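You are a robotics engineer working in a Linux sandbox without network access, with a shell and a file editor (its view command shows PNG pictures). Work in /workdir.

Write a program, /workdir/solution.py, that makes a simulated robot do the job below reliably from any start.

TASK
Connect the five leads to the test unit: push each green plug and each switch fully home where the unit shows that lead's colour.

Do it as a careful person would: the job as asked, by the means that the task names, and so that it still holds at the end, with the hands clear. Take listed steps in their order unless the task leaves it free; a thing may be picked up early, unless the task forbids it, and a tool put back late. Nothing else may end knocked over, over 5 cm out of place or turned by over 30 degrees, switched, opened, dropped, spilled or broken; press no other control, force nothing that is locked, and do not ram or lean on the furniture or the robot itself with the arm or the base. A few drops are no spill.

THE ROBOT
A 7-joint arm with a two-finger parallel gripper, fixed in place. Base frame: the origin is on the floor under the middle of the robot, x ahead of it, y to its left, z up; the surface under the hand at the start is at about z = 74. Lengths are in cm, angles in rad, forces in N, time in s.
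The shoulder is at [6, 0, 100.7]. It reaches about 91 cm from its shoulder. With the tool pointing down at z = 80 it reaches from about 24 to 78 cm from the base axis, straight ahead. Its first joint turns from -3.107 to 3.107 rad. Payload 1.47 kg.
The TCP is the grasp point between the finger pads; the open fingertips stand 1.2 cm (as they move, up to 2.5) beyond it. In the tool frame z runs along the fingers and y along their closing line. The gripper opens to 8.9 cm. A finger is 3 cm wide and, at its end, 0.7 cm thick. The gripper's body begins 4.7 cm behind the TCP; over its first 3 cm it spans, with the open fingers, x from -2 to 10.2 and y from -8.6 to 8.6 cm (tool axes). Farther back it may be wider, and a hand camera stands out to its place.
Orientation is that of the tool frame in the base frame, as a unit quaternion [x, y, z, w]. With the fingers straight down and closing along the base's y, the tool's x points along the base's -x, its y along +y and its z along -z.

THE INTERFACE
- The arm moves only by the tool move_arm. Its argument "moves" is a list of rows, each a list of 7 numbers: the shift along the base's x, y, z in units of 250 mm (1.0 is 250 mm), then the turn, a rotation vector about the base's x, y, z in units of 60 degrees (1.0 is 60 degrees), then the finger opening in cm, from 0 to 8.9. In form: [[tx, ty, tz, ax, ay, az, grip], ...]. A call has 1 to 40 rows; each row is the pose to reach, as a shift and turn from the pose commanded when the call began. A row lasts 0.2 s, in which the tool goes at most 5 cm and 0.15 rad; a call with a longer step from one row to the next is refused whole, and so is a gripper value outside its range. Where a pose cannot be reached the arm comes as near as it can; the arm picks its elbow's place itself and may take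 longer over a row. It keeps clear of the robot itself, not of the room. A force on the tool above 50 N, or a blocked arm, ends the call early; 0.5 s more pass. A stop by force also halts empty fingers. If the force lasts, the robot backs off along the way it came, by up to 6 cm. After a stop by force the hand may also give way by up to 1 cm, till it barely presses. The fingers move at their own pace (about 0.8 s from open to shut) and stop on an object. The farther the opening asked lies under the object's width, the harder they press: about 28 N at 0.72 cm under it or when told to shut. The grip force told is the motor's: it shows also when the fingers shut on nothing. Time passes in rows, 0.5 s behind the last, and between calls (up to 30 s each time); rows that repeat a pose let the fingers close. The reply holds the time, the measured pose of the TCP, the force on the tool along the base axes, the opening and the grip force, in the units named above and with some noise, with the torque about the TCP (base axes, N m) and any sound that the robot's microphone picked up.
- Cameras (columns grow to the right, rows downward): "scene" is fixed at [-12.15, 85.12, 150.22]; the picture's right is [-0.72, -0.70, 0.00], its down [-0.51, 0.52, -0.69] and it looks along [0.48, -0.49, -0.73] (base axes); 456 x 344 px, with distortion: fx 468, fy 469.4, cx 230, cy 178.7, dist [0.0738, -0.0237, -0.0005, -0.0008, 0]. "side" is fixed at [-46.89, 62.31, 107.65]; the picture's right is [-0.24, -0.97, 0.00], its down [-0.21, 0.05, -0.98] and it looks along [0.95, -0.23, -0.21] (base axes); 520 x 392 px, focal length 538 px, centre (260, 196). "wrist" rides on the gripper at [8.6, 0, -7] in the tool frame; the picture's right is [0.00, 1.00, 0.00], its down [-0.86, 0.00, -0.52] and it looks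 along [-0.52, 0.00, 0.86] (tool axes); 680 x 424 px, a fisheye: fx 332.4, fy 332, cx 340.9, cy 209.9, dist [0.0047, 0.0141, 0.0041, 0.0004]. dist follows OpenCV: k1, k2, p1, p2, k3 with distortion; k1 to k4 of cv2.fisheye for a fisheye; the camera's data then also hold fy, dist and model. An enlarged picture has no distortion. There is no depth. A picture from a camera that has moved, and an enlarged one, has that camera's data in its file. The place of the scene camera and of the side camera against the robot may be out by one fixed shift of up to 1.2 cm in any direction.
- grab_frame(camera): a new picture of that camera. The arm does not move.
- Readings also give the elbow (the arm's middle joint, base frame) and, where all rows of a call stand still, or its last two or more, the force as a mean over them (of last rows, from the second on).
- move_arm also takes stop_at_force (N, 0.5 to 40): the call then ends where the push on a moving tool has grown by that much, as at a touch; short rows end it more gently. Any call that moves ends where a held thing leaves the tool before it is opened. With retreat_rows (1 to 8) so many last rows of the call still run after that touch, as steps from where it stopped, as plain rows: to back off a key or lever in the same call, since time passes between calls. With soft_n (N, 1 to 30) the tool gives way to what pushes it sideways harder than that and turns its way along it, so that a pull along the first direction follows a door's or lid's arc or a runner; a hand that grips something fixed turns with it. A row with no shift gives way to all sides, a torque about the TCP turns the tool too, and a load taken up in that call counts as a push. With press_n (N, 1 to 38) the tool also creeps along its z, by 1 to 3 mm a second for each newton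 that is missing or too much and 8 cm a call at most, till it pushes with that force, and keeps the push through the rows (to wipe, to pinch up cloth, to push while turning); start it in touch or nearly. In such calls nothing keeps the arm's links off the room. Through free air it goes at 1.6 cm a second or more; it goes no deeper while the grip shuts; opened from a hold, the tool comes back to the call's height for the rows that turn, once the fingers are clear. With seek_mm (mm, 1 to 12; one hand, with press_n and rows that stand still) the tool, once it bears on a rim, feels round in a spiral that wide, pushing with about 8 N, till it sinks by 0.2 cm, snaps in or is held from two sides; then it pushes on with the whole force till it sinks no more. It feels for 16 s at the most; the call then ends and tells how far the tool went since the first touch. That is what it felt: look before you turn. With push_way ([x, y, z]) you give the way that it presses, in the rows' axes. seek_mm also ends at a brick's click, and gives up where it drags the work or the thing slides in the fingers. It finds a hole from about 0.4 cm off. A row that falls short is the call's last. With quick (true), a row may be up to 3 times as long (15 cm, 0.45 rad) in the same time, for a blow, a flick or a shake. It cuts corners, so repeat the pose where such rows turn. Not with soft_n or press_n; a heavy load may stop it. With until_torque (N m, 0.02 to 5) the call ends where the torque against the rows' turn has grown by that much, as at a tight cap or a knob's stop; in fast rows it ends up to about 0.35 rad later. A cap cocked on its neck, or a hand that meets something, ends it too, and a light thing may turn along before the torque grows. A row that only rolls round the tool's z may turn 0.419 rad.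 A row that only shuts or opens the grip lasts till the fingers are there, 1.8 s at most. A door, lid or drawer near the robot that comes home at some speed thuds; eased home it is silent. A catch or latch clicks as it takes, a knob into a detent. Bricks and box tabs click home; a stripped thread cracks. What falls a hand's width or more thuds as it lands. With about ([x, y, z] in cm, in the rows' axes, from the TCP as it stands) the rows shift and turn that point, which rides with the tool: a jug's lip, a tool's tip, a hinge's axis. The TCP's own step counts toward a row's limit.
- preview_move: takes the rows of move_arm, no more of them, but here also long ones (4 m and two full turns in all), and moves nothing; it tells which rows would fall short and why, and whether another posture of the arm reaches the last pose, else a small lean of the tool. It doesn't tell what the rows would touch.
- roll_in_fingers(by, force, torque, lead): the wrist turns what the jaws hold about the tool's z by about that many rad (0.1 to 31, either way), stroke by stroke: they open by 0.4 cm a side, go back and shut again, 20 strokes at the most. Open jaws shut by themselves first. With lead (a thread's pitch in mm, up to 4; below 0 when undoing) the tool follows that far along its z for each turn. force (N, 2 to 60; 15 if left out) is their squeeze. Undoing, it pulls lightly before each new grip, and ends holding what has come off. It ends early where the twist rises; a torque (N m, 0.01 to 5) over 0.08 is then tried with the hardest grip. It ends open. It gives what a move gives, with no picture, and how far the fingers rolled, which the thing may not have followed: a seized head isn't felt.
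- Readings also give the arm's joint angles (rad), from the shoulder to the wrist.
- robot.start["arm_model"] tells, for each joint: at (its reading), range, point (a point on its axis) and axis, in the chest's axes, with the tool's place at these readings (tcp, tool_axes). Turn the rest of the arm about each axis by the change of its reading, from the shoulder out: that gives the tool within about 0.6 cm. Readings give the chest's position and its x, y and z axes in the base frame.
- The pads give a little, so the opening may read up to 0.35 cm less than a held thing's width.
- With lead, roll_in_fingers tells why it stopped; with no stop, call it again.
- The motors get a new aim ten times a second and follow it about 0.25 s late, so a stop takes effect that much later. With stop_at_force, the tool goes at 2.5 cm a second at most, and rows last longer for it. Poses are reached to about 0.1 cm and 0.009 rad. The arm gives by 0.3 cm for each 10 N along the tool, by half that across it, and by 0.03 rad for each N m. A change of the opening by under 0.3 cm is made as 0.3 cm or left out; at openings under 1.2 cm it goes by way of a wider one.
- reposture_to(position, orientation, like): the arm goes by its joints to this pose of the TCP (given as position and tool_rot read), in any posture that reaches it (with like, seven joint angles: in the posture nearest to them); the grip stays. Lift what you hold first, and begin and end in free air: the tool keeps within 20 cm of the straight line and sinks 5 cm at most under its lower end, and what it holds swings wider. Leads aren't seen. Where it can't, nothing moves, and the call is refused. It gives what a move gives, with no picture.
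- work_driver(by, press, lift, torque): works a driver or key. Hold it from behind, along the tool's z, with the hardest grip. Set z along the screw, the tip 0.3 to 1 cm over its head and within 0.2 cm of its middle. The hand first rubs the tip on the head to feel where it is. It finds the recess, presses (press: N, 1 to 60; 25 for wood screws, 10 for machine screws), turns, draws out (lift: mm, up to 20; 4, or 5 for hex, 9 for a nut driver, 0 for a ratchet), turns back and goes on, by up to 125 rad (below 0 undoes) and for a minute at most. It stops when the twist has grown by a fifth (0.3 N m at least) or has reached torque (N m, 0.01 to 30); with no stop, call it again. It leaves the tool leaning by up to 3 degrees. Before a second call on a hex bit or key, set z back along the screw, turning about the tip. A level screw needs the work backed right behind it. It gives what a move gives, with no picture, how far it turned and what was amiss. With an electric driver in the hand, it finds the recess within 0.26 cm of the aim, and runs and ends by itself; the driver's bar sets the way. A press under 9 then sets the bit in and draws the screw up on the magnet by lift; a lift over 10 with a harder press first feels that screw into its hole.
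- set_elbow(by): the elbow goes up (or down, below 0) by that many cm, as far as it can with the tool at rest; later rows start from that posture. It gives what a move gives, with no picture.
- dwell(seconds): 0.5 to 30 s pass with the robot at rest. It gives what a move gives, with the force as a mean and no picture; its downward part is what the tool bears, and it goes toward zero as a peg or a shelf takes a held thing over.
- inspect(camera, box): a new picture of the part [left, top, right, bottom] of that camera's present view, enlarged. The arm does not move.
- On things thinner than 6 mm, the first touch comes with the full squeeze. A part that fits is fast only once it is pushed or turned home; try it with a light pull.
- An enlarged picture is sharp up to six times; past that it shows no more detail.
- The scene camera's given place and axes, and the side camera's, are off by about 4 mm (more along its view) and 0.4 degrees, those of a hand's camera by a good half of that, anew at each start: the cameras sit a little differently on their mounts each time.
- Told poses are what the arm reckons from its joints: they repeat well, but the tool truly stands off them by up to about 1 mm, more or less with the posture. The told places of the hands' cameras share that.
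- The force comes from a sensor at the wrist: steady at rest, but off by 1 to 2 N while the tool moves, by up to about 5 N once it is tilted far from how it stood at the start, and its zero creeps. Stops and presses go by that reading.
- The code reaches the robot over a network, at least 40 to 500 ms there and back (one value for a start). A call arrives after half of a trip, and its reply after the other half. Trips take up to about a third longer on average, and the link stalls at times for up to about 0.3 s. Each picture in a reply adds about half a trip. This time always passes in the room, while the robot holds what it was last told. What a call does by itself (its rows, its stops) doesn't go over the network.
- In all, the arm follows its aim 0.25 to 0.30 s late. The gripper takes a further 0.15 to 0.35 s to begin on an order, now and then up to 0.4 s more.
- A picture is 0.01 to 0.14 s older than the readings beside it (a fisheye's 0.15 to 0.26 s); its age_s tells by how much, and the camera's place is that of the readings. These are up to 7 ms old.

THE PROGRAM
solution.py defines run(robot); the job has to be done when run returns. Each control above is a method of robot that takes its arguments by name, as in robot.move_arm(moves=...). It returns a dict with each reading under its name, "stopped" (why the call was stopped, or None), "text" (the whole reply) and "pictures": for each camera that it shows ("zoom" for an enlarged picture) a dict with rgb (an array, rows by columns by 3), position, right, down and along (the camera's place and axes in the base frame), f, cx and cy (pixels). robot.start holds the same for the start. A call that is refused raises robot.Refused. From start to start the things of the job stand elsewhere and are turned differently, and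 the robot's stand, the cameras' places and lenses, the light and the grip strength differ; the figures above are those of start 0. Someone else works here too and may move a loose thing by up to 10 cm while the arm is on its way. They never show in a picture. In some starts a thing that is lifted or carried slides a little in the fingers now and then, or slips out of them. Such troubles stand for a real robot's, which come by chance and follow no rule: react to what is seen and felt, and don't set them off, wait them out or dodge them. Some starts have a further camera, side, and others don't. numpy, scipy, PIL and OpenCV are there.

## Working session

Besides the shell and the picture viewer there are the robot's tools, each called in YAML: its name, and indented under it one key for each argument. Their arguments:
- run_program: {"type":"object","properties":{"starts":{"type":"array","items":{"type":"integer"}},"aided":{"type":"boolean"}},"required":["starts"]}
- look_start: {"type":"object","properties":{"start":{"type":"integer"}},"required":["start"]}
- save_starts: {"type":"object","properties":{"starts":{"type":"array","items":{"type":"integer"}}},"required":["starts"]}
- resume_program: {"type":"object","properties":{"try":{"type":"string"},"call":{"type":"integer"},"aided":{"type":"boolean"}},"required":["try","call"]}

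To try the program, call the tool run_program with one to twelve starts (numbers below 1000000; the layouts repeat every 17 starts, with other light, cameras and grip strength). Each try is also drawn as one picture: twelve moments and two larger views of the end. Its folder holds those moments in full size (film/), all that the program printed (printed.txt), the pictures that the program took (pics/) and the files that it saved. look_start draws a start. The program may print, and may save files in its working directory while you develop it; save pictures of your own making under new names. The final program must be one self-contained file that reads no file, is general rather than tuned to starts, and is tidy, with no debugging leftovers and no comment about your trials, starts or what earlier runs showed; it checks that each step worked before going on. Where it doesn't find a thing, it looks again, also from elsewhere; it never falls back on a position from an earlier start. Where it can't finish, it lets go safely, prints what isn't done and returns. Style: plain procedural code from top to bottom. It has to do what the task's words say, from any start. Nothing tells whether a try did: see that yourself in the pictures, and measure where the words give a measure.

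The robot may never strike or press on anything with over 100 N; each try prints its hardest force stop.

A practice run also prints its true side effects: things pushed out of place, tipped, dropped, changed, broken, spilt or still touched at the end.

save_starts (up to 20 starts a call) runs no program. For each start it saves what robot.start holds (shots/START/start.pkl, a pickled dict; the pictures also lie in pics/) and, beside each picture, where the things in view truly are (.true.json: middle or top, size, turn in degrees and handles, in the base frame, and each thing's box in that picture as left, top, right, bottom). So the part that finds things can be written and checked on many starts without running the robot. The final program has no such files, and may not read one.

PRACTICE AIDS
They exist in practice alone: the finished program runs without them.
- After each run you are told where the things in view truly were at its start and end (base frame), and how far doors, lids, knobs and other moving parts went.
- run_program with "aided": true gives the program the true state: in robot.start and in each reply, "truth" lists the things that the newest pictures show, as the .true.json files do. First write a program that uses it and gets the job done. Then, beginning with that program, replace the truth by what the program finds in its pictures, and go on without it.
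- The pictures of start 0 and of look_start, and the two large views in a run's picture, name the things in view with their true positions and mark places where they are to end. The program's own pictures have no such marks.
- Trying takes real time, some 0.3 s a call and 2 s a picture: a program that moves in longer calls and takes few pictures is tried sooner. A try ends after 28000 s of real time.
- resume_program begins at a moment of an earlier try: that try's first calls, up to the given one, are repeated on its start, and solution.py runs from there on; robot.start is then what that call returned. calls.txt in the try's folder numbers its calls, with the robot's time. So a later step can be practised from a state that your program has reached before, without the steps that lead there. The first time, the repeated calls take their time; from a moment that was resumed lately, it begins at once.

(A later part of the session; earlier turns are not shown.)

run_program:
  starts: [23,17,18,20,21,22]

```text
start 23: the program ran to its end; ended at 942 s after 556 calls; force stops 0; side effects: none; picture: runs/014_start23/film.png
truly, at the start (base frame, cm): white test lead middle [31.7, 23.2, 74.3]; white lead plug middle [44.1, 24.2, 74.7], turned -97.0 degrees; white lead switch middle [44.5, 19.1, 74.5], turned -97.0 degrees; red test lead middle [37.2, 14.1, 74.3]; red lead plug middle [49.5, 12.4, 74.7], turned -110.0 degrees; red lead switch middle [48.8, 7.3, 74.5], turned -110.0 degrees; orange test lead middle [33.5, 1.9, 74.3]; orange lead plug middle [45.9, 2.5, 74.7], turned -99.0 degrees; orange lead switch middle [46.2, -2.6, 74.5], turned -99.0 degrees; blue test lead middle [34.4, -14.5, 74.3]; blue lead plug middle [45.3, -8.4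, 74.7], turned -73.0 degrees; blue lead switch middle [47.8, -12.9, 74.5], turned -73.0 degrees; yellow test lead middle [34.7, -24.5, 74.3]; yellow lead plug middle [46.9, -21.6, 74.7], turned -89.0 degrees; yellow lead switch middle [48.0, -26.6, 74.5], turned -89.0 degrees
truly, at the end (base frame, cm): white test lead middle [43.0, -3.5, 76.0]; white lead plug middle [53.8, 7.5, 78.0], turned -90.0 degrees; white lead switch middle [54.9, -14.4, 78.0], turned -91.0 degrees; red test lead middle [45.3, 6.4, 76.0]; red lead plug middle [53.8, 22.5, 78.0], turned -90.0 degrees; red lead switch middle [54.9, -9.5, 78.0], turned -90.0 degrees; orange test lead middle [44.1, -12.0, 75.9]; orange lead plug middle [53.8, 2.5, 78.0], turned -90.0 degrees; orange lead switch middle [54.9, -24.5, 78.0], turned -90.0 degrees; blue test lead middle [43.0, 6.3, 75.8]; blue lead plug middle [53.8, 17.4, 78.0], turned -88.0 degrees; blue lead switch middle [54.9, -4.5, 78.0], turned -90.0 degrees; yellow test lead middle [45.3, -3.7, 76.2]; yellow lead plug middle [53.8, 12.5, 78.0], turned -89.0 degrees; yellow lead switch middle [54.9, -19.5, 78.0], turned -90.0 degrees
57 1 | ws 0.20 0 | ys 0.67 1 | os 0.68 1
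    loose Ws(-19 22 -15° 0.73) Wp(-13 26 -22° 0.68) Op(-24 5 68° 0.69)
   Op score 0.81 share 1.0 [-24.65   4.74  -3.28] [69.64 -0.17  0.31]
    CONNECT call 445 behind 3.6 clutter 0.0
    down 767.2 [-24.7    4.57  -1.28] F [0.4, 0.2, -0.1] w 2.56 
    grip 769.3 [-24.7    4.58  -1.27] F [0.4, 0.1, 0.0] w 1.4 
    carried 775.6 [-24.79   3.42   5.  ] F [0.7, 0.0, -0.5] w 1.44 
    held 1.0 [-0.14  0.1  -0.06] [0.22 0.26 0.01]
    push (-0.39|0 0 0) (-0.17|0 0 0) (0.02|-2 0 1) (0.16|-4 -0 2) (0.20|-8 -0 2) (0.30|-9 0 3) (0.38|-12 0 3) (0.74|-9 0 1 S) (0.79|-12 -1 1)
#17 call 478 t 809 in: Rp 0.86 Bp 0.83 Yp 0.82 Op 0.79 Bs 0.85 Rs 0.83 Ys 0.78 Os 0.79 | lost: []
    seat rp 0.26 1 | bp 0.35 1 | yp 0.41 1 | wp 0.04 0 | op 0.33 1 | bs 0.65 1 | rs 0.65 1 | ws 0.15 0 | ys 0.67 1 | os 0.66 1
    loose Ws(-19 22 -15° 0.73) Wp(-13 26 -22° 0.65)
    order w 0.0 []
   Ws score 0.99 share 0.99 [-18.74  21.91  -3.52] [-15.75   1.23  -0.01]
    CONNECT call 481 behind 3.25 clutter 0.0
    down 826.6 [-18.95  21.85  -1.38] F [0.5, 0.1, 0.0] w 2.56 
    grip 829.0 [-18.95  21.84  -1.38] F [0.3, 0.1, -0.1] w 1.6 
    carried 847.3 [-18.89 -13.76   4.94] F [0.5, 0.2, -0.3] w 1.6 
    held 0.87 [-0.06 -0.05 -0.17] [-0.48 -1.88  0.18]
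    push (-0.40|0 0 0) (-0.17|0 -0 0) (-0.05|-1 -0 -1) (0.13|-4 0 1) (0.20|-6 1 1) (0.29|-9 0 2) (0.43|-11 0 3) (0.64|-10 -0 2) (0.80|-10 -0 1 S) (0.80|-14 1 3)
#18 call 517 t 880 in: Rp 0.84 Bp 0.80 Yp 0.81 Op 0.81 Bs 0.86 Rs 0.80 Ws 0.80 Ys 0.81 Os 0.80 | lost: []
    seat rp 0.29 1 | bp 0.45 1 | yp 0.38 1 | wp 0.06 0 | op 0.38 1 | bs 0.64 1 | rs 0.56 1 | ws 0.64 1 | ys 0.60 1 | os 0.64 1
    loose Wp(-14 23 75° 0.69)
   Wp score 0.95 share 1.0 [-13.93  22.46  -3.31] [74.24  0.06 -0.2 ]
    CONNECT call 520 behind 3.6 clutter 0.0
    down 897.6 [-13.91  22.29  -1.28] F [0.5, 0.1, -0.1] w 2.56 
    grip 899.7 [-13.92  22.3   -1.37] F [0.4, 0.0, -0.1] w 1.4 
    carried 909.4 [-14.09   8.33   4.95] F [0.4, 0.3, -0.5] w 1.4 
    held 1.0 [-0.17  0.04 -0.04] [ 0.12  0.28 -0.49]
    push (-0.32|0 0 0) (-0.14|0 0 -0) (0.00|-2 -1 1) (0.09|-6 -1 2) (0.18|-8 -1 2) (0.26|-10 -1 3) (0.34|-14 -1 5) (0.39|-15 -1 5) (0.76|-12 0 0 S) (0.76|-15 -1 2)
#19 call 556 t 941 in: Rp 0.86 Bp 0.83 Yp 0.84 Wp 0.79 Op 0.78 Bs 0.84 Rs 0.82 Ws 0.80 Ys 0.79 Os 0.81 | lost: []
    seat rp 0.30 1 | bp 0.45 1 | yp 0.42 1 | wp 0.36 1 | op 0.34 1 | bs 0.65 1 | rs 0.56 1 | ws 0.67 1 | ys 0.54 1 | os 0.64 1
    loose 
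not home: []

start 17: the program ran to its end; ended at 1027 s after 625 calls; force stops 0; side effects: none; picture: runs/014_start17/film.png
truly, at the start (base frame, cm): white test lead middle [18.6, 58.1, 74.3]; white lead plug middle [26.5, 67.7, 74.7], turned -51.0 degrees; white lead switch middle [30.4, 64.5, 74.5], turned -51.0 degrees; red test lead middle [22.3, 44.9, 74.3]; red lead plug middle [30.1, 54.7, 74.7], turned -51.0 degrees; red lead switch middle [34.1, 51.5, 74.5], turned -51.0 degrees; orange test lead middle [38.2, 38.0, 74.3]; orange lead plug middle [42.2, 49.8, 74.7], turned -31.0 degrees; orange lead switch middle [47.0, 48.1, 74.5], turned -31.0 degrees; blue test lead middle [36.4, 30.9, 74.3]; blue lead plug middle [44.3, 40.5, 74.7], turned -48.0 degrees; blue lead switch middle [48.1, 37.5, 74.5], turned -51.0 degrees; yellow test lead middle [45.1, 23.9, 74.3]; yellow lead plug middle [55.2, 31.2, 74.7], turned -66.0 degrees; yellow lead switch middle [58.2, 27.1, 74.5], turned -66.0 degrees
truly, at the end (base frame, cm): white test lead middle [39.9, 42.2, 76.0]; white lead plug middle [39.8, 57.5, 78.0], turned -45.0 degrees; white lead switch middle [56.1, 42.7, 78.0], turned -46.0 degrees; red test lead middle [34.6, 50.6, 76.2]; red lead plug middle [29.2, 68.1, 78.0], turned -44.0 degrees; red lead switch middle [52.6, 46.2, 78.0], turned -45.0 degrees; orange test lead middle [45.7, 37.7, 75.8]; orange lead plug middle [43.4, 53.9, 78.0], turned -44.0 degrees; orange lead switch middle [63.2, 35.6, 78.0], turned -45.0 degrees; blue test lead middle [33.0, 49.0, 76.1]; blue lead plug middle [32.8, 64.6, 78.0], turned -45.0 degrees; blue lead switch middle [49.0, 49.8, 78.0], turned -46.0 degrees; yellow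 test lead middle [41.5, 43.6, 76.6]; yellow lead plug middle [36.3, 61.0, 78.0], turned -44.0 degrees; yellow lead switch middle [59.7, 39.2, 78.0], turned -45.0 degrees; yellow tray middle [17.0, 77.1, 75.2], turned -45.0 degrees
0.67 1 | ys 0.17 0 | os 0.65 1
    loose Ys(-16 -26 7° 0.73) Yp(-21 -22 0° 0.52) Wp(-13 23 75° 0.60)
   Wp score 0.84 share 1.0 [-13.44  22.81  -3.28] [72.35  0.09 -0.37]
    CONNECT call 512 behind 3.6 clutter 0.0
    down 863.8 [-13.57  22.72  -1.36] F [0.3, -0.2, 0.4] w 2.64 
    grip 865.8 [-13.57  22.72  -1.36] F [0.2, -0.2, 0.6] w 1.4 
    carried 875.5 [-13.63   8.56   5.  ] F [-0.1, 0.0, 0.2] w 1.4 
    held 1.0 [ 0.03  0.08 -0.08] [ 0.43  0.26 -2.17]
    push (-0.36|0 0 0) (-0.14|-0 0 -0) (0.01|-2 1 0) (0.10|-5 0 1) (0.16|-9 -0 1) (0.26|-11 -1 2) (0.36|-16 -2 4) (0.69|-11 -0 1 S) (0.77|-15 -1 3)
#20 call 547 t 905 in: Rp 0.83 Bp 0.82 Wp 0.86 Op 0.82 Bs 0.81 Rs 0.83 Ws 0.85 Os 0.84 | lost: []
    seat rp 0.35 1 | bp 0.45 1 | yp 0.04 0 | wp 0.34 1 | op 0.41 1 | bs 0.61 1 | rs 0.56 1 | ws 0.66 1 | ys 0.19 0 | os 0.52 1
    loose Ys(-16 -26 0° 0.73) Yp(-21 -21 0° 0.59)
    order y 0.0 []
   Yp score 0.99 share 1.0 [-20.99 -21.59  -3.32] [0.4  0.08 0.05]
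    CONNECT call 550 behind 3.6 clutter 0.0
    down 919.8 [-21.26 -21.55  -1.32] F [-0.2, -0.3, 0.6] w 2.56 
    grip 922.0 [-21.26 -21.54  -1.31] F [0.1, -0.2, 0.8] w 1.4 
    carried 939.9 [-21.27  13.64   4.9 ] F [0.2, -0.4, 0.6] w 1.4 
    held 1.0 [-0.02 -0.02 -0.08] [ 0.21  0.04 -0.08]
    push (-0.44|0 0 0) (-0.15|-0 -0 0) (0.03|-1 -0 1) (0.10|-4 -1 2) (0.17|-7 -2 3) (0.22|-11 -2 3) (0.33|-14 -2 5) (0.39|-17 -3 5) (0.44|-19 -3 5) (0.75|-16 -1 2 S) (0.78|-19 -2 3)
#21 call 587 t 972 in: Rp 0.83 Bp 0.81 Yp 0.81 Wp 0.83 Op 0.79 Bs 0.83 Rs 0.85 Ws 0.84 Os 0.84 | lost: []
    seat rp 0.38 1 | bp 0.39 1 | yp 0.55 1 | wp 0.39 1 | op 0.47 1 | bs 0.66 1 | rs 0.66 1 | ws 0.59 1 | ys 0.20 0 | os 0.50 1
    loose Ys(-21 -12 -90° 0.69)
   Ys score 1.0 share 1.0 [-21.36 -12.12  -3.48] [-85.24   0.08  -0.22]
    CONNECT call 590 behind 3.25 clutter 0.0
    down 988.2 [-21.24 -12.02  -1.36] F [0.1, -0.5, 0.7] w 2.6 
    grip 990.4 [-21.24 -12.    -1.36] F [0.1, -0.3, 0.8] w 1.59 
    carried 996.9 [-21.55 -18.33   4.99] F [0.1, 0.1, 0.7] w 1.59 
    held 0.91 [-0.02  0.04 -0.13] [-0.24 -0.34  0.12]
    push (-0.36|0 0 0) (-0.16|0 -0 0) (-0.01|-1 -0 -1) (0.16|-4 0 1) (0.23|-8 -0 3) (0.34|-10 0 2) (0.42|-13 1 3) (0.79|-9 -0 -0 S) (0.83|-14 0 3)
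#22 call 625 t 1026 in: Rp 0.83 Bp 0.82 Yp 0.81 Wp 0.81 Op 0.77 Bs 0.81 Rs 0.82 Ws 0.85 Ys 0.82 Os 0.83 | lost: []
    seat rp 0.31 1 | bp 0.40 1 | yp 0.53 1 | wp 0.32 1 | op 0.44 1 | bs 0.64 1 | rs 0.56 1 | ws 0.69 1 | ys 0.57 1 | os 0.55 1
    loose 
not home: []

start 18: the program ran to its end; ended at 1449 s after 711 calls; force stops 0; side effects: none; picture: runs/014_start18/film.png
truly, at the start (base frame, cm): white test lead middle [36.4, 8.0, 74.3]; white lead plug middle [46.5, 15.3, 74.7], turned -66.0 degrees; white lead switch middle [49.5, 11.2, 74.5], turned -66.0 degrees; red test lead middle [38.4, -4.0, 74.5]; red lead plug middle [47.1, 4.7, 74.7], turned -60.0 degrees; red lead switch middle [51.1, 1.3, 74.5], turned -60.0 degrees; orange test lead middle [37.4, -4.8, 74.3]; orange lead plug middle [49.9, -4.0, 74.7], turned -98.0 degrees; orange lead switch middle [50.1, -9.3, 74.5], turned -95.0 degrees; blue test lead middle [41.1, -16.2, 74.3]; blue lead plug middle [53.2, -13.2, 74.7], turned -88.0 degrees; blue lead switch middle [54.4, -18.1, 74.5], turned -88.0 degrees; yellow test lead middle [42.8, -25.1, 74.3]; yellow lead plug middle [55.0, -22.2, 74.7], turned -89.0 degrees; yellow lead switch middle [56.2, -27.1, 74.5], turned -89.0 degrees
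truly, at the end (base frame, cm): white test lead middle [42.1, -27.0, 75.2]; white lead plug middle [31.5, -21.0, 74.7], turned -22.0 degrees; white lead switch middle [59.9, -19.5, 78.0], turned -89.0 degrees; red test lead middle [50.0, 1.1, 75.9]; red lead plug middle [58.8, 17.4, 78.0], turned -88.0 degrees; red lead switch middle [59.9, -14.4, 78.0], turned -91.0 degrees; orange test lead middle [44.1, -11.0, 75.0]; orange lead plug middle [58.8, -2.6, 77.9], turned -87.0 degrees; orange lead switch middle [49.1, -9.7, 74.5], turned -30.0 degrees; blue test lead middle [27.3, -40.1, 74.2]; blue lead plug middle [27.6, -28.3, 74.7], turned -26.0 degrees; blue lead switch middle [38.0, -29.4, 74.5], turned -36.0 degrees; yellow test lead middle [36.1, -40.0, 74.3]; yellow lead plug middle [45.4, -33.3, 74.7], turned -68.0 degrees; yellow lead switch middle [45.8, -30.8, 74.5], turned -53.0 degrees
F [3.6, 0.1, 0.4] w 0.23 
#30 call 655 t 1330 in: Rs 0.79 Ws 0.80 | lost: ['Rp', 'Yp', 'Ys']
    seat rp 0.24 1 | bp 0.04 0 | yp 0.00 0 | wp 0.03 0 | op 0.22 0 | bs 0.11 0 | rs 0.56 1 | ws 0.68 1 | ys 0.21 0 | os 0.18 0
    loose Os(-13 3 82° 0.72) Op(-23 -6 -120° 0.32) Wp(-29 -18 -120° 0.29) Bs(-24 -24 52° 0.71) Bp(-31 -22 60° 0.64)
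   Wp score 0.9 share 0.99 [-25.44 -10.55  -3.29] [61.82 -1.19  0.37]
    DRAW call 658 behind 5.1 clutter 0.0 to [-29.7  -15.39] 44.68
    down 1353.0 [-26.47 -11.9   -1.26] F [-0.5, 0.1, -0.8] w 2.56 
    grip 1355.2 [-26.47 -11.89  -1.26] F [-0.7, 0.0, -0.8] w 1.41 
    drawn 1359.6 [-29.99 -15.25   0.36] F [-0.4, -0.4, -1.5] w 1.41 
    laid 1361.5 [-30.02 -15.28  -1.23] F [-0.5, -0.5, -0.8] w 1.41 
#31 call 676 t 1374 in: Rp 0.79 Rs 0.79 Ws 0.79 | lost: ['Yp', 'Op', 'Ys']
    seat rp 0.28 1 | bp 0.04 0 | yp 0.00 0 | wp 0.03 0 | op 0.21 1 | bs 0.08 0 | rs 0.54 1 | ws 0.66 1 | ys 0.08 0 | os 0.12 0
    loose Os(-13 3 82° 0.72) Wp(-29 -13 60° 0.62) Bs(-24 -24 52° 0.71) Bp(-33 -22 68° 0.64)
   Os score 0.92 share 1.0 [-12.69   3.67  -3.38] [79.68 -1.73  0.51]
    DRAW call 679 behind 9.75 clutter 0.0 to [-17.82 -11.89] 66.59
    down 1393.7 [-14.17  -2.83  -1.25] F [-0.5, -0.4, -0.7] w 1.47 
    touch 1395.5 [-14.14  -2.86  -1.39] F [-0.4, 0.1, -0.8] w 1.47 5: the force on the tool changed by as m
    grip 1397.8 [-14.14  -2.86  -1.36] F [-0.2, 0.1, 0.1] w 0.27 
    drawn 1404.2 [-18.15 -11.97   0.32] F [-0.3, -0.1, -0.9] w 0.27 
    laid 1406.1 [-18.04 -11.93  -1.26] F [-0.3, -0.3, -0.4] w 0.27 
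#32 call 698 t 1419 in: Rs 0.79 Ws 0.80 | lost: ['Rp', 'Yp', 'Ys']
    seat rp 0.25 1 | bp 0.05 0 | yp 0.03 0 | wp 0.03 0 | op 0.22 1 | bs 0.11 0 | rs 0.64 1 | ws 0.71 1 | ys 0.13 0 | os 0.23 0
    loose Os(-13 -5 52° 0.60) Wp(-29 -13 68° 0.62) Op(-25 -12 150° 0.29) Bs(-24 -24 52° 0.71) Bp(-33 -22 68° 0.65)
   Wp score 0.98 share 0.99 [-28.52 -12.69  -3.3 ] [62.88 -0.05 -0.25]
    DRAW call 701 behind 4.6 clutter 0.0 to [-30.07 -16.37] 68.61
    down 1436.5 [-29.35 -13.55  -1.27] F [-0.7, 0.1, -0.6] w 2.65 
    grip 1439.0 [-29.36 -13.64  -1.28] F [-0.2, -0.1, -1.1] w 1.41 
    drawn 1442.6 [-30.39 -16.42   0.31] F [-0.3, 0.3, -1.1] w 1.41 
    laid 1444.5 [-30.45 -16.4   -1.24] F [-0.4, 0.5, -0.7] w 1.41 
not home: ["the red lead's plug", "the blue lead's plug", "the yellow lead's plug", "the white lead's plug", "the orange lead's plug", "the blue lead's switch", "the yellow lead's switch", "the orange lead's switch"]

start 20: the program ran to its end; ended at 1095 s after 562 calls; force stops 0; side effects: none; picture: runs/014_start20/film.png
truly, at the start (base frame, cm): white test lead middle [38.7, 19.7, 74.3]; white lead plug middle [48.7, 27.1, 74.7], turned -66.0 degrees; white lead switch middle [51.8, 22.9, 74.5], turned -66.0 degrees; red test lead middle [39.3, 11.8, 74.3]; red lead plug middle [50.7, 16.9, 74.7], turned -78.0 degrees; red lead switch middle [52.7, 12.2, 74.5], turned -78.0 degrees; orange test lead middle [42.3, 2.1, 74.3]; orange lead plug middle [54.5, 5.0, 74.7], turned -89.0 degrees; orange lead switch middle [55.7, 0.0, 74.5], turned -89.0 degrees; blue test lead middle [37.2, -6.7, 74.3]; blue lead plug middle [49.3, -3.8, 74.7], turned -88.0 degrees; blue lead switch middle [50.5, -8.7, 74.5], turned -88.0 degrees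; yellow test lead middle [44.3, -26.8, 74.3]; yellow lead plug middle [55.0, -20.4, 74.7], turned -71.0 degrees; yellow lead switch middle [57.6, -24.8, 74.5], turned -71.0 degrees
truly, at the end (base frame, cm): white test lead middle [48.0, 1.6, 76.0]; white lead plug middle [58.8, 12.5, 78.0], turned -90.0 degrees; white lead switch middle [59.9, -9.5, 78.0], turned -90.0 degrees; red test lead middle [50.2, 11.3, 76.2]; red lead plug middle [58.8, 27.5, 78.0], turned -89.0 degrees; red lead switch middle [59.9, -4.5, 78.0], turned -90.0 degrees; orange test lead middle [49.0, -6.0, 75.8]; orange lead plug middle [58.8, 7.5, 78.0], turned -90.0 degrees; orange lead switch middle [59.9, -19.5, 78.0], turned -90.0 degrees; blue test lead middle [48.1, 11.7, 76.0]; blue lead plug middle [58.8, 22.5, 78.0], turned -90.0 degrees; blue lead switch middle [59.9, 0.5, 78.0], turned -90.0 degrees; yellow test lead middle [44.2, 5.2, 75.1]; yellow lead plug middle [58.8, 17.5, 78.0], turned -89.0 degrees; yellow lead switch middle [46.8, -14.3, 74.5], turned -148.0 degrees; yellow tray middle [56.5, 42.5, 75.2], turned -90.0 degrees
1 | yp 0.58 1 | wp 0.42 1 | op 0.48 1 | bs 0.64 1 | rs 0.68 1 | ws 0.68 1 | ys 0.21 0 | os 0.69 1
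    loose Ys(-14 -18 -60° 0.73)
   Ys score 0.99 share 0.99 [-14.46 -17.6   -3.49] [-56.16  -0.01   0.27]
    DRAW call 493 behind 16.25 clutter 0.09 to [-18.43  -1.17] -107.06
    down 970.0 [-19.73  -5.77  -1.11] F [-0.5, -0.4, 0.5] w 1.51 9: the force on the tool changed by as m
    grip 972.5 [-19.73  -5.77  -1.11] F [0.0, -0.4, -0.3] w 0.0 
#18 call 508 t 986 in: Rp 0.75 Bp 0.73 Yp 0.72 Wp 0.75 Op 0.76 Bs 0.82 Rs 0.81 Ws 0.80 Os 0.80 | lost: []
    seat rp 0.35 1 | bp 0.39 1 | yp 0.62 1 | wp 0.38 1 | op 0.49 1 | bs 0.63 1 | rs 0.67 1 | ws 0.64 1 | ys 0.20 0 | os 0.65 1
    loose Ys(-14 -18 -53° 0.73)
   Ys score 1.0 share 0.99 [-14.49 -17.58  -3.49] [-56.31  -0.04   0.23]
    DRAW call 511 behind 16.25 clutter 0.2 to [-28.77  16.4 ] -68.25
    down 1005.4 [-19.67  -5.67  -1.14] F [-0.2, -0.3, 1.3] w 1.45 9: the force on the tool changed by as m
    grip 1008.0 [-19.67  -5.67  -1.14] F [-0.1, -0.2, -0.1] w 0.0 
#19 call 526 t 1022 in: Rp 0.75 Bp 0.74 Yp 0.72 Wp 0.77 Op 0.77 Bs 0.85 Rs 0.80 Ws 0.82 Os 0.82 | lost: []
    seat rp 0.39 1 | bp 0.48 1 | yp 0.56 1 | wp 0.43 1 | op 0.49 1 | bs 0.66 1 | rs 0.52 1 | ws 0.67 1 | ys 0.20 0 | os 0.65 1
    loose Ys(-14 -17 -60° 0.74)
   Ys score 0.99 share 0.99 [-14.67 -17.49  -3.49] [-56.61  -0.12   0.13]
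    DRAW call 529 behind 15.75 clutter 0.09 to [-28.58  16.09] -68.55
    down 1041.9 [-19.69  -6.03  -1.12] F [-0.7, -0.4, 1.7] w 1.48 9: the force on the tool changed by as m
    grip 1044.3 [-19.63  -6.    -1.17] F [0.0, -0.3, 0.3] w 0.0 
#20 call 544 t 1058 in: Rp 0.75 Bp 0.74 Yp 0.71 Wp 0.76 Op 0.76 Bs 0.83 Rs 0.80 Ws 0.84 Os 0.81 | lost: []
    seat rp 0.39 1 | bp 0.55 1 | yp 0.61 1 | wp 0.38 1 | op 0.46 1 | bs 0.64 1 | rs 0.67 1 | ws 0.64 1 | ys 0.19 0 | os 0.60 1
    loose Ys(-15 -17 -60° 0.74)
   Ys score 1.0 share 0.99 [-14.94 -17.33  -3.49] [-57.07  -0.08   0.25]
    DRAW call 547 behind 15.75 clutter 0.17 to [-28.56  16.38] -68.53
    down 1077.6 [-19.58  -5.69  -1.13] F [-0.5, -0.4, 1.4] w 1.45 9: the force on the tool changed by as m
    grip 1080.0 [-19.57  -5.68  -1.13] F [0.2, -0.4, 0.2] w 0.0 
#21 call 562 t 1094 in: Rp 0.78 Bp 0.77 Yp 0.75 Wp 0.74 Op 0.74 Bs 0.82 Rs 0.80 Ws 0.81 Os 0.81 | lost: []
    seat rp 0.42 1 | bp 0.51 1 | yp 0.58 1 | wp 0.40 1 | op 0.55 1 | bs 0.64 1 | rs 0.70 1 | ws 0.66 1 | ys 0.15 0 | os 0.65 1
    loose Ys(-15 -17 -60° 0.74)
not home: ["the yellow lead's switch"]

start 21: the program ran to its end; ended at 1062 s after 643 calls; force stops 0; side effects: none; picture: runs/014_start21/film.png
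truly, at the start (base frame, cm): white test lead middle [31.1, 36.9, 74.4]; white lead plug middle [30.1, 49.3, 74.7], turned -7.0 degrees; white lead switch middle [35.2, 49.7, 74.5], turned -7.0 degrees; red test lead middle [28.2, 31.9, 74.3]; red lead plug middle [37.9, 39.7, 74.7], turned -63.0 degrees; red lead switch middle [41.1, 35.7, 74.5], turned -63.0 degrees; orange test lead middle [42.9, 26.2, 74.3]; orange lead plug middle [48.7, 37.2, 74.7], turned -40.0 degrees; orange lead switch middle [53.2, 34.8, 74.5], turned -40.0 degrees; blue test lead middle [44.8, 15.8, 74.3]; blue lead plug middle [51.6, 26.2, 74.7], turned -45.0 degrees; blue lead switch middle [55.9, 23.4, 74.5], turned -45.0 degrees; yellow test lead middle [51.1, 8.4, 74.3]; yellow lead plug middle [59.2, 17.9, 74.7], turned -53.0 degrees; yellow lead switch middle [63.1, 14.5, 74.5], turned -53.0 degrees; yellow tray middle [24.0, 62.9, 75.2], turned -45.0 degrees
truly, at the end (base frame, cm): white test lead middle [46.2, 28.5, 76.4]; white lead plug middle [46.9, 43.2, 78.0], turned -42.0 degrees; white lead switch middle [63.0, 28.5, 78.0], turned -50.0 degrees; red test lead middle [43.1, 26.8, 75.2]; red lead plug middle [44.2, 22.4, 74.9], turned -81.0 degrees; red lead switch middle [44.6, 20.2, 74.6], turned -90.0 degrees; orange test lead middle [53.0, 23.3, 75.8]; orange lead plug middle [50.5, 39.8, 78.0], turned -45.0 degrees; orange lead switch middle [70.3, 21.5, 78.0], turned -45.0 degrees; blue test lead middle [39.7, 35.3, 76.4]; blue lead plug middle [39.8, 50.4, 77.9], turned -45.0 degrees; blue lead switch middle [56.1, 35.6, 78.0], turned -46.0 degrees; yellow test lead middle [48.3, 29.5, 77.1]; yellow lead plug middle [43.4, 46.8, 78.0], turned -42.0 degrees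; yellow lead switch middle [66.8, 25.0, 78.0], turned -45.0 degrees; yellow tray middle [24.0, 62.9, 75.2], turned -45.0 degrees
-0.13 -0.08 -0.02] [-1.99  3.72 -0.02]
    push (-0.38|0 0 0) (-0.16|0 0 -0) (0.06|-1 1 1) (0.16|-3 0 1) (0.27|-6 1 2) (0.40|-9 1 3) (0.58|-9 1 2) (0.83|-9 1 2 S) (0.84|-10 0 2)
#25 call 590 t 974 in: Bp 0.78 Yp 0.76 Wp 0.69 Op 0.74 Bs 0.80 Ws 0.63 Ys 0.76 Os 0.77 | lost: []
    seat rp 0.03 0 | bp 0.51 1 | yp 0.61 1 | wp 0.35 1 | op 0.46 1 | bs 0.64 1 | rs 0.07 0 | ws 0.66 1 | ys 0.58 1 | os 0.60 1
    loose Rs(-22 -10 -53° 0.48) Rp(-20 -8 142° 0.69)
   Rs score 0.85 share 0.93 [-21.81  -9.19  -3.34] [-52.4    0.42  -6.24]
    DRAW call 593 behind 17.75 clutter 0.25 to [-19.95   4.47] -43.05
    down 991.4 [-17.46   2.42  -1.1 ] F [1.5, 0.5, 4.1] w 1.56 
    touch 992.7 [-17.44   2.4   -1.09] F [1.8, 0.4, 2.6] w 1.56 4: the force on the tool changed by as m
    grip 994.9 [-17.43   2.4   -1.12] F [1.9, 0.5, 2.8] w 0.24 
    drawn 999.6 [-19.96   4.66   0.27] F [1.5, -0.3, 0.9] w 0.24 
    laid 1001.2 [-19.89   4.66  -1.19] F [1.3, -0.1, 2.2] w 0.24 
#26 call 612 t 1012 in: Bp 0.76 Yp 0.73 Wp 0.68 Op 0.75 Bs 0.82 Ws 0.63 Ys 0.78 Os 0.79 | lost: []
    seat rp 0.02 0 | bp 0.48 1 | yp 0.57 1 | wp 0.38 1 | op 0.39 1 | bs 0.64 1 | rs 0.09 0 | ws 0.63 1 | ys 0.55 1 | os 0.63 1
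    loose Rs(-21 -8 -53° 0.36) Rp(-19 -6 165° 0.59)
   Rs score 1.0 share 0.97 [-21.51  -8.33  -3.39] [-54.43   0.44  -1.71]
    DRAW call 615 behind 14.75 clutter 0.18 to [-28.88  24.37] -67.89
    down 1028.0 [-19.24   1.37  -1.34] F [1.2, 0.4, 1.1] w 1.48 
    touch 1029.6 [-19.19   1.36  -1.48] F [1.3, 0.2, 1.6] w 1.48 5: the force on the tool changed by as m
    grip 1031.6 [-19.18   1.37  -1.47] F [1.4, 0.8, 1.1] w 0.43 
    !! 625 stopped in row 5: the held thing left the tool; the commanded pose is now the measured one
    drawn 1034.9 [-19.83   5.68  -0.39] F [4.0, 0.2, 1.1] w 0.48 5: the held thing left the tool; the com
    laid 1036.3 [-19.8    5.66  -1.2 ] F [4.0, 0.3, 2.0] w 0.48 
#27 call 635 t 1050 in: Bp 0.76 Yp 0.73 Wp 0.69 Op 0.76 Bs 0.83 Ws 0.59 Ys 0.75 Os 0.77 | lost: []
    seat rp 0.03 0 | bp 0.51 1 | yp 0.61 1 | wp 0.43 1 | op 0.52 1 | bs 0.64 1 | rs 0.14 0 | ws 0.61 1 | ys 0.57 1 | os 0.63 1
    loose Rs(-21 -5 -38° 0.69) Rp(-19 -5 142° 0.67)
#28 call 643 t 1062 in: Bp 0.79 Yp 0.75 Wp 0.68 Op 0.75 Bs 0.83 Ws 0.63 Ys 0.79 Os 0.78 | lost: ['Rs']
    seat rp 0.02 0 | bp 0.51 1 | yp 0.59 1 | wp 0.40 1 | op 0.51 1 | bs 0.65 1 | rs 0.09 0 | ws 0.61 1 | ys 0.59 1 | os 0.51 1
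    loose Rp(-19 -5 142° 0.65)
not home: ["the red lead's plug", "the red lead's switch"]

start 22: the program ran to its end; ended at 818 s after 531 calls; force stops 0; side effects: none; picture: runs/014_start22/film.png
truly, at the start (base frame, cm): white test lead middle [19.2, 51.1, 74.3]; white lead plug middle [29.0, 58.7, 74.7], turned -64.0 degrees; white lead switch middle [32.2, 54.7, 74.5], turned -64.0 degrees; red test lead middle [31.8, 42.8, 74.3]; red lead plug middle [38.1, 53.5, 74.7], turned -42.0 degrees; red lead switch middle [42.5, 51.0, 74.5], turned -42.0 degrees; orange test lead middle [39.2, 37.6, 74.3]; orange lead plug middle [46.7, 47.6, 74.7], turned -49.0 degrees; orange lead switch middle [50.8, 44.5, 74.5], turned -49.0 degrees; blue test lead middle [47.1, 28.3, 74.3]; blue lead plug middle [52.9, 39.3, 74.7], turned -40.0 degrees; blue lead switch middle [57.5, 36.9, 74.5], turned -40.0 degrees; yellow test lead middle [49.3, 14.3, 74.3]; yellow lead plug middle [53.7, 26.0, 74.7], turned -33.0 degrees; yellow lead switch middle [58.5, 24.2, 74.5], turned -33.0 degrees
truly, at the end (base frame, cm): white test lead middle [43.5, 38.5, 76.1]; white lead plug middle [43.4, 54.0, 78.0], turned -45.0 degrees; white lead switch middle [59.7, 39.2, 78.0], turned -46.0 degrees; red test lead middle [38.2, 47.1, 76.0]; red lead plug middle [32.8, 64.6, 78.0], turned -45.0 degrees; red lead switch middle [56.2, 42.7, 78.0], turned -45.0 degrees; orange test lead middle [49.9, 33.5, 76.0]; orange lead plug middle [46.9, 50.5, 78.0], turned -45.0 degrees; orange lead switch middle [66.8, 32.1, 78.0], turned -45.0 degrees; blue test lead middle [36.5, 45.5, 75.8]; blue lead plug middle [36.3, 61.0, 78.0], turned -44.0 degrees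; blue lead switch middle [52.6, 46.3, 78.0], turned -45.0 degrees; yellow test lead middle [45.2, 40.1, 76.2]; yellow lead plug middle [39.9, 57.5, 78.0], turned -44.0 degrees; yellow lead switch middle [63.2, 35.6, 78.0], turned -45.0 degrees
65 1 | rs 0.66 1 | ws 0.16 0 | ys 0.69 1 | os 0.54 1
    loose Op(-26 1 90° 0.68) Wp(-17 25 -22° 0.69) Ws(-22 20 -38° 0.71)
   Op score 1.0 share 1.0 [-25.5    0.69  -3.29] [91.02 -0.24 -0.41]
    CONNECT call 419 behind 3.6 clutter 0.0
    down 661.5 [-25.44   0.53  -1.23] F [0.3, 0.3, 0.6] w 2.6 
    grip 663.6 [-25.44   0.51  -1.23] F [0.5, 0.2, 0.5] w 1.4 
    carried 670.3 [-25.67   3.35   5.12] F [0.9, 0.2, 0.3] w 1.43 
    held 1.0 [-0.07  0.03 -0.04] [0.19 0.17 0.71]
    push (-0.32|0 0 0) (-0.11|0 0 0) (0.03|-2 -0 -0) (0.16|-6 1 0) (0.24|-9 1 2) (0.38|-12 0 2) (0.57|-12 0 2) (0.76|-12 -0 1 S) (0.78|-19 -0 3)
#16 call 453 t 698 in: Rp 0.79 Bp 0.76 Yp 0.77 Op 0.79 Bs 0.86 Rs 0.82 Ys 0.83 Os 0.81 | lost: []
    seat rp 0.29 1 | bp 0.35 1 | yp 0.51 1 | wp 0.02 0 | op 0.42 1 | bs 0.65 1 | rs 0.53 1 | ws 0.20 0 | ys 0.64 1 | os 0.58 1
    loose Ws(-22 20 -38° 0.71) Wp(-17 25 -22° 0.73)
    order w 0.0 []
   Ws score 0.98 share 0.99 [-21.71  19.73  -3.5 ] [-35.28   0.43  -0.39]
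    CONNECT call 456 behind 3.25 clutter 0.0
    down 714.3 [-21.9   19.78  -1.32] F [0.2, 0.5, 0.4] w 2.6 
    grip 716.2 [-21.9   19.78  -1.32] F [0.3, 0.5, 0.6] w 1.6 
    carried 733.3 [-21.86 -13.52   5.06] F [0.3, 0.6, 0.2] w 1.6 
    held 0.86 [ 0.04  0.03 -0.03] [ 0.44  0.47 -0.41]
    push (-0.35|0 0 0) (-0.16|-0 0 0) (0.03|-3 -0 0) (0.14|-5 0 1) (0.19|-10 2 4) (0.28|-10 1 2) (0.29|-14 1 4) (0.55|-14 0 2) (0.79|-14 0 2 S) (0.80|-19 1 4)
#17 call 492 t 763 in: Rp 0.84 Bp 0.82 Yp 0.83 Op 0.80 Bs 0.85 Rs 0.82 Ws 0.80 Ys 0.81 Os 0.81 | lost: []
    seat rp 0.29 1 | bp 0.37 1 | yp 0.55 1 | wp 0.05 0 | op 0.40 1 | bs 0.64 1 | rs 0.62 1 | ws 0.68 1 | ys 0.57 1 | os 0.53 1
    loose Wp(-17 22 82° 0.63)
   Wp score 1.0 share 1.0 [-17.33  22.02  -3.26] [84.19 -0.27 -0.48]
    CONNECT call 495 behind 3.6 clutter 0.0
    down 777.8 [-17.23  21.91  -1.25] F [0.1, 0.7, 0.4] w 2.6 
    grip 779.8 [-17.22  21.9   -1.24] F [0.3, 0.7, 0.3] w 1.4 
    carried 788.9 [-17.44   8.4    5.05] F [0.3, 0.5, 0.0] w 1.4 
    held 1.0 [-0.08 -0.02 -0.04] [0.24 0.21 0.29]
    push (-0.31|0 0 0) (-0.16|0 0 -0) (-0.01|-1 -0 -0) (0.14|-4 0 1) (0.20|-8 -1 2) (0.32|-11 -1 4) (0.41|-14 -1 4) (0.50|-14 -1 3) (0.73|-14 -1 3 S) (0.80|-17 -1 3)
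#18 call 531 t 818 in: Rp 0.84 Bp 0.81 Yp 0.81 Wp 0.78 Op 0.79 Bs 0.86 Rs 0.81 Ws 0.81 Ys 0.79 Os 0.79 | lost: []
    seat rp 0.28 1 | bp 0.36 1 | yp 0.52 1 | wp 0.39 1 | op 0.43 1 | bs 0.64 1 | rs 0.55 1 | ws 0.66 1 | ys 0.56 1 | os 0.52 1
    loose 
not home: []
```

```bash
cd /workdir; ls; ls runs | tail -20; wc -l src/*; cat build.sh
```

```text
__pycache__
ba.pkl
ba.py
ba2.py
build.sh
dev.py
dims.pkl
fing.py
fitlib.py
lib0.py
mont.py
pics
runs
shots
solution.py
src
start0
t_c.py
t_cal.py
t_cal2.py
t_h.py
t_l.py
t_m.py
t_r.py
t_unit.py
t_v.py
tmp
top.py
tri.py
util.py
002_start3
003_start3
004_start3
005_start3
006_start3
007_start3
008_start3
009_start3
010_start3
011_start6
012_start2
012_start6
013_start19
013_start23
014_start17
014_start18
014_start20
014_start21
014_start22
014_start23
   94 src/a_head.py
   53 src/b_pics.py
  172 src/c_model.py
  175 src/c_param.py
   82 src/d_arm.py
  142 src/e_unit.py
  141 src/f_chart.py
  108 src/g_find.py
  143 src/h_plan.py
  184 src/i_act.py
   76 src/x_aided.py
   28 src/x_base.py
   51 src/x_dev.py
   62 src/x_ins.py
  106 src/x_run2.py
 1617 total
#!/bin/bash
cd /workdir/src
for f in a_head b_pics c_model d_arm e_unit f_chart g_find h_plan i_act x_dev "$@"; do sed -e :a -e '/^\n*$/{$d;N;ba' -e '}' $f.py; echo; echo; done > ../solution.py
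cd ..; python3 -m py_compile solution.py
```

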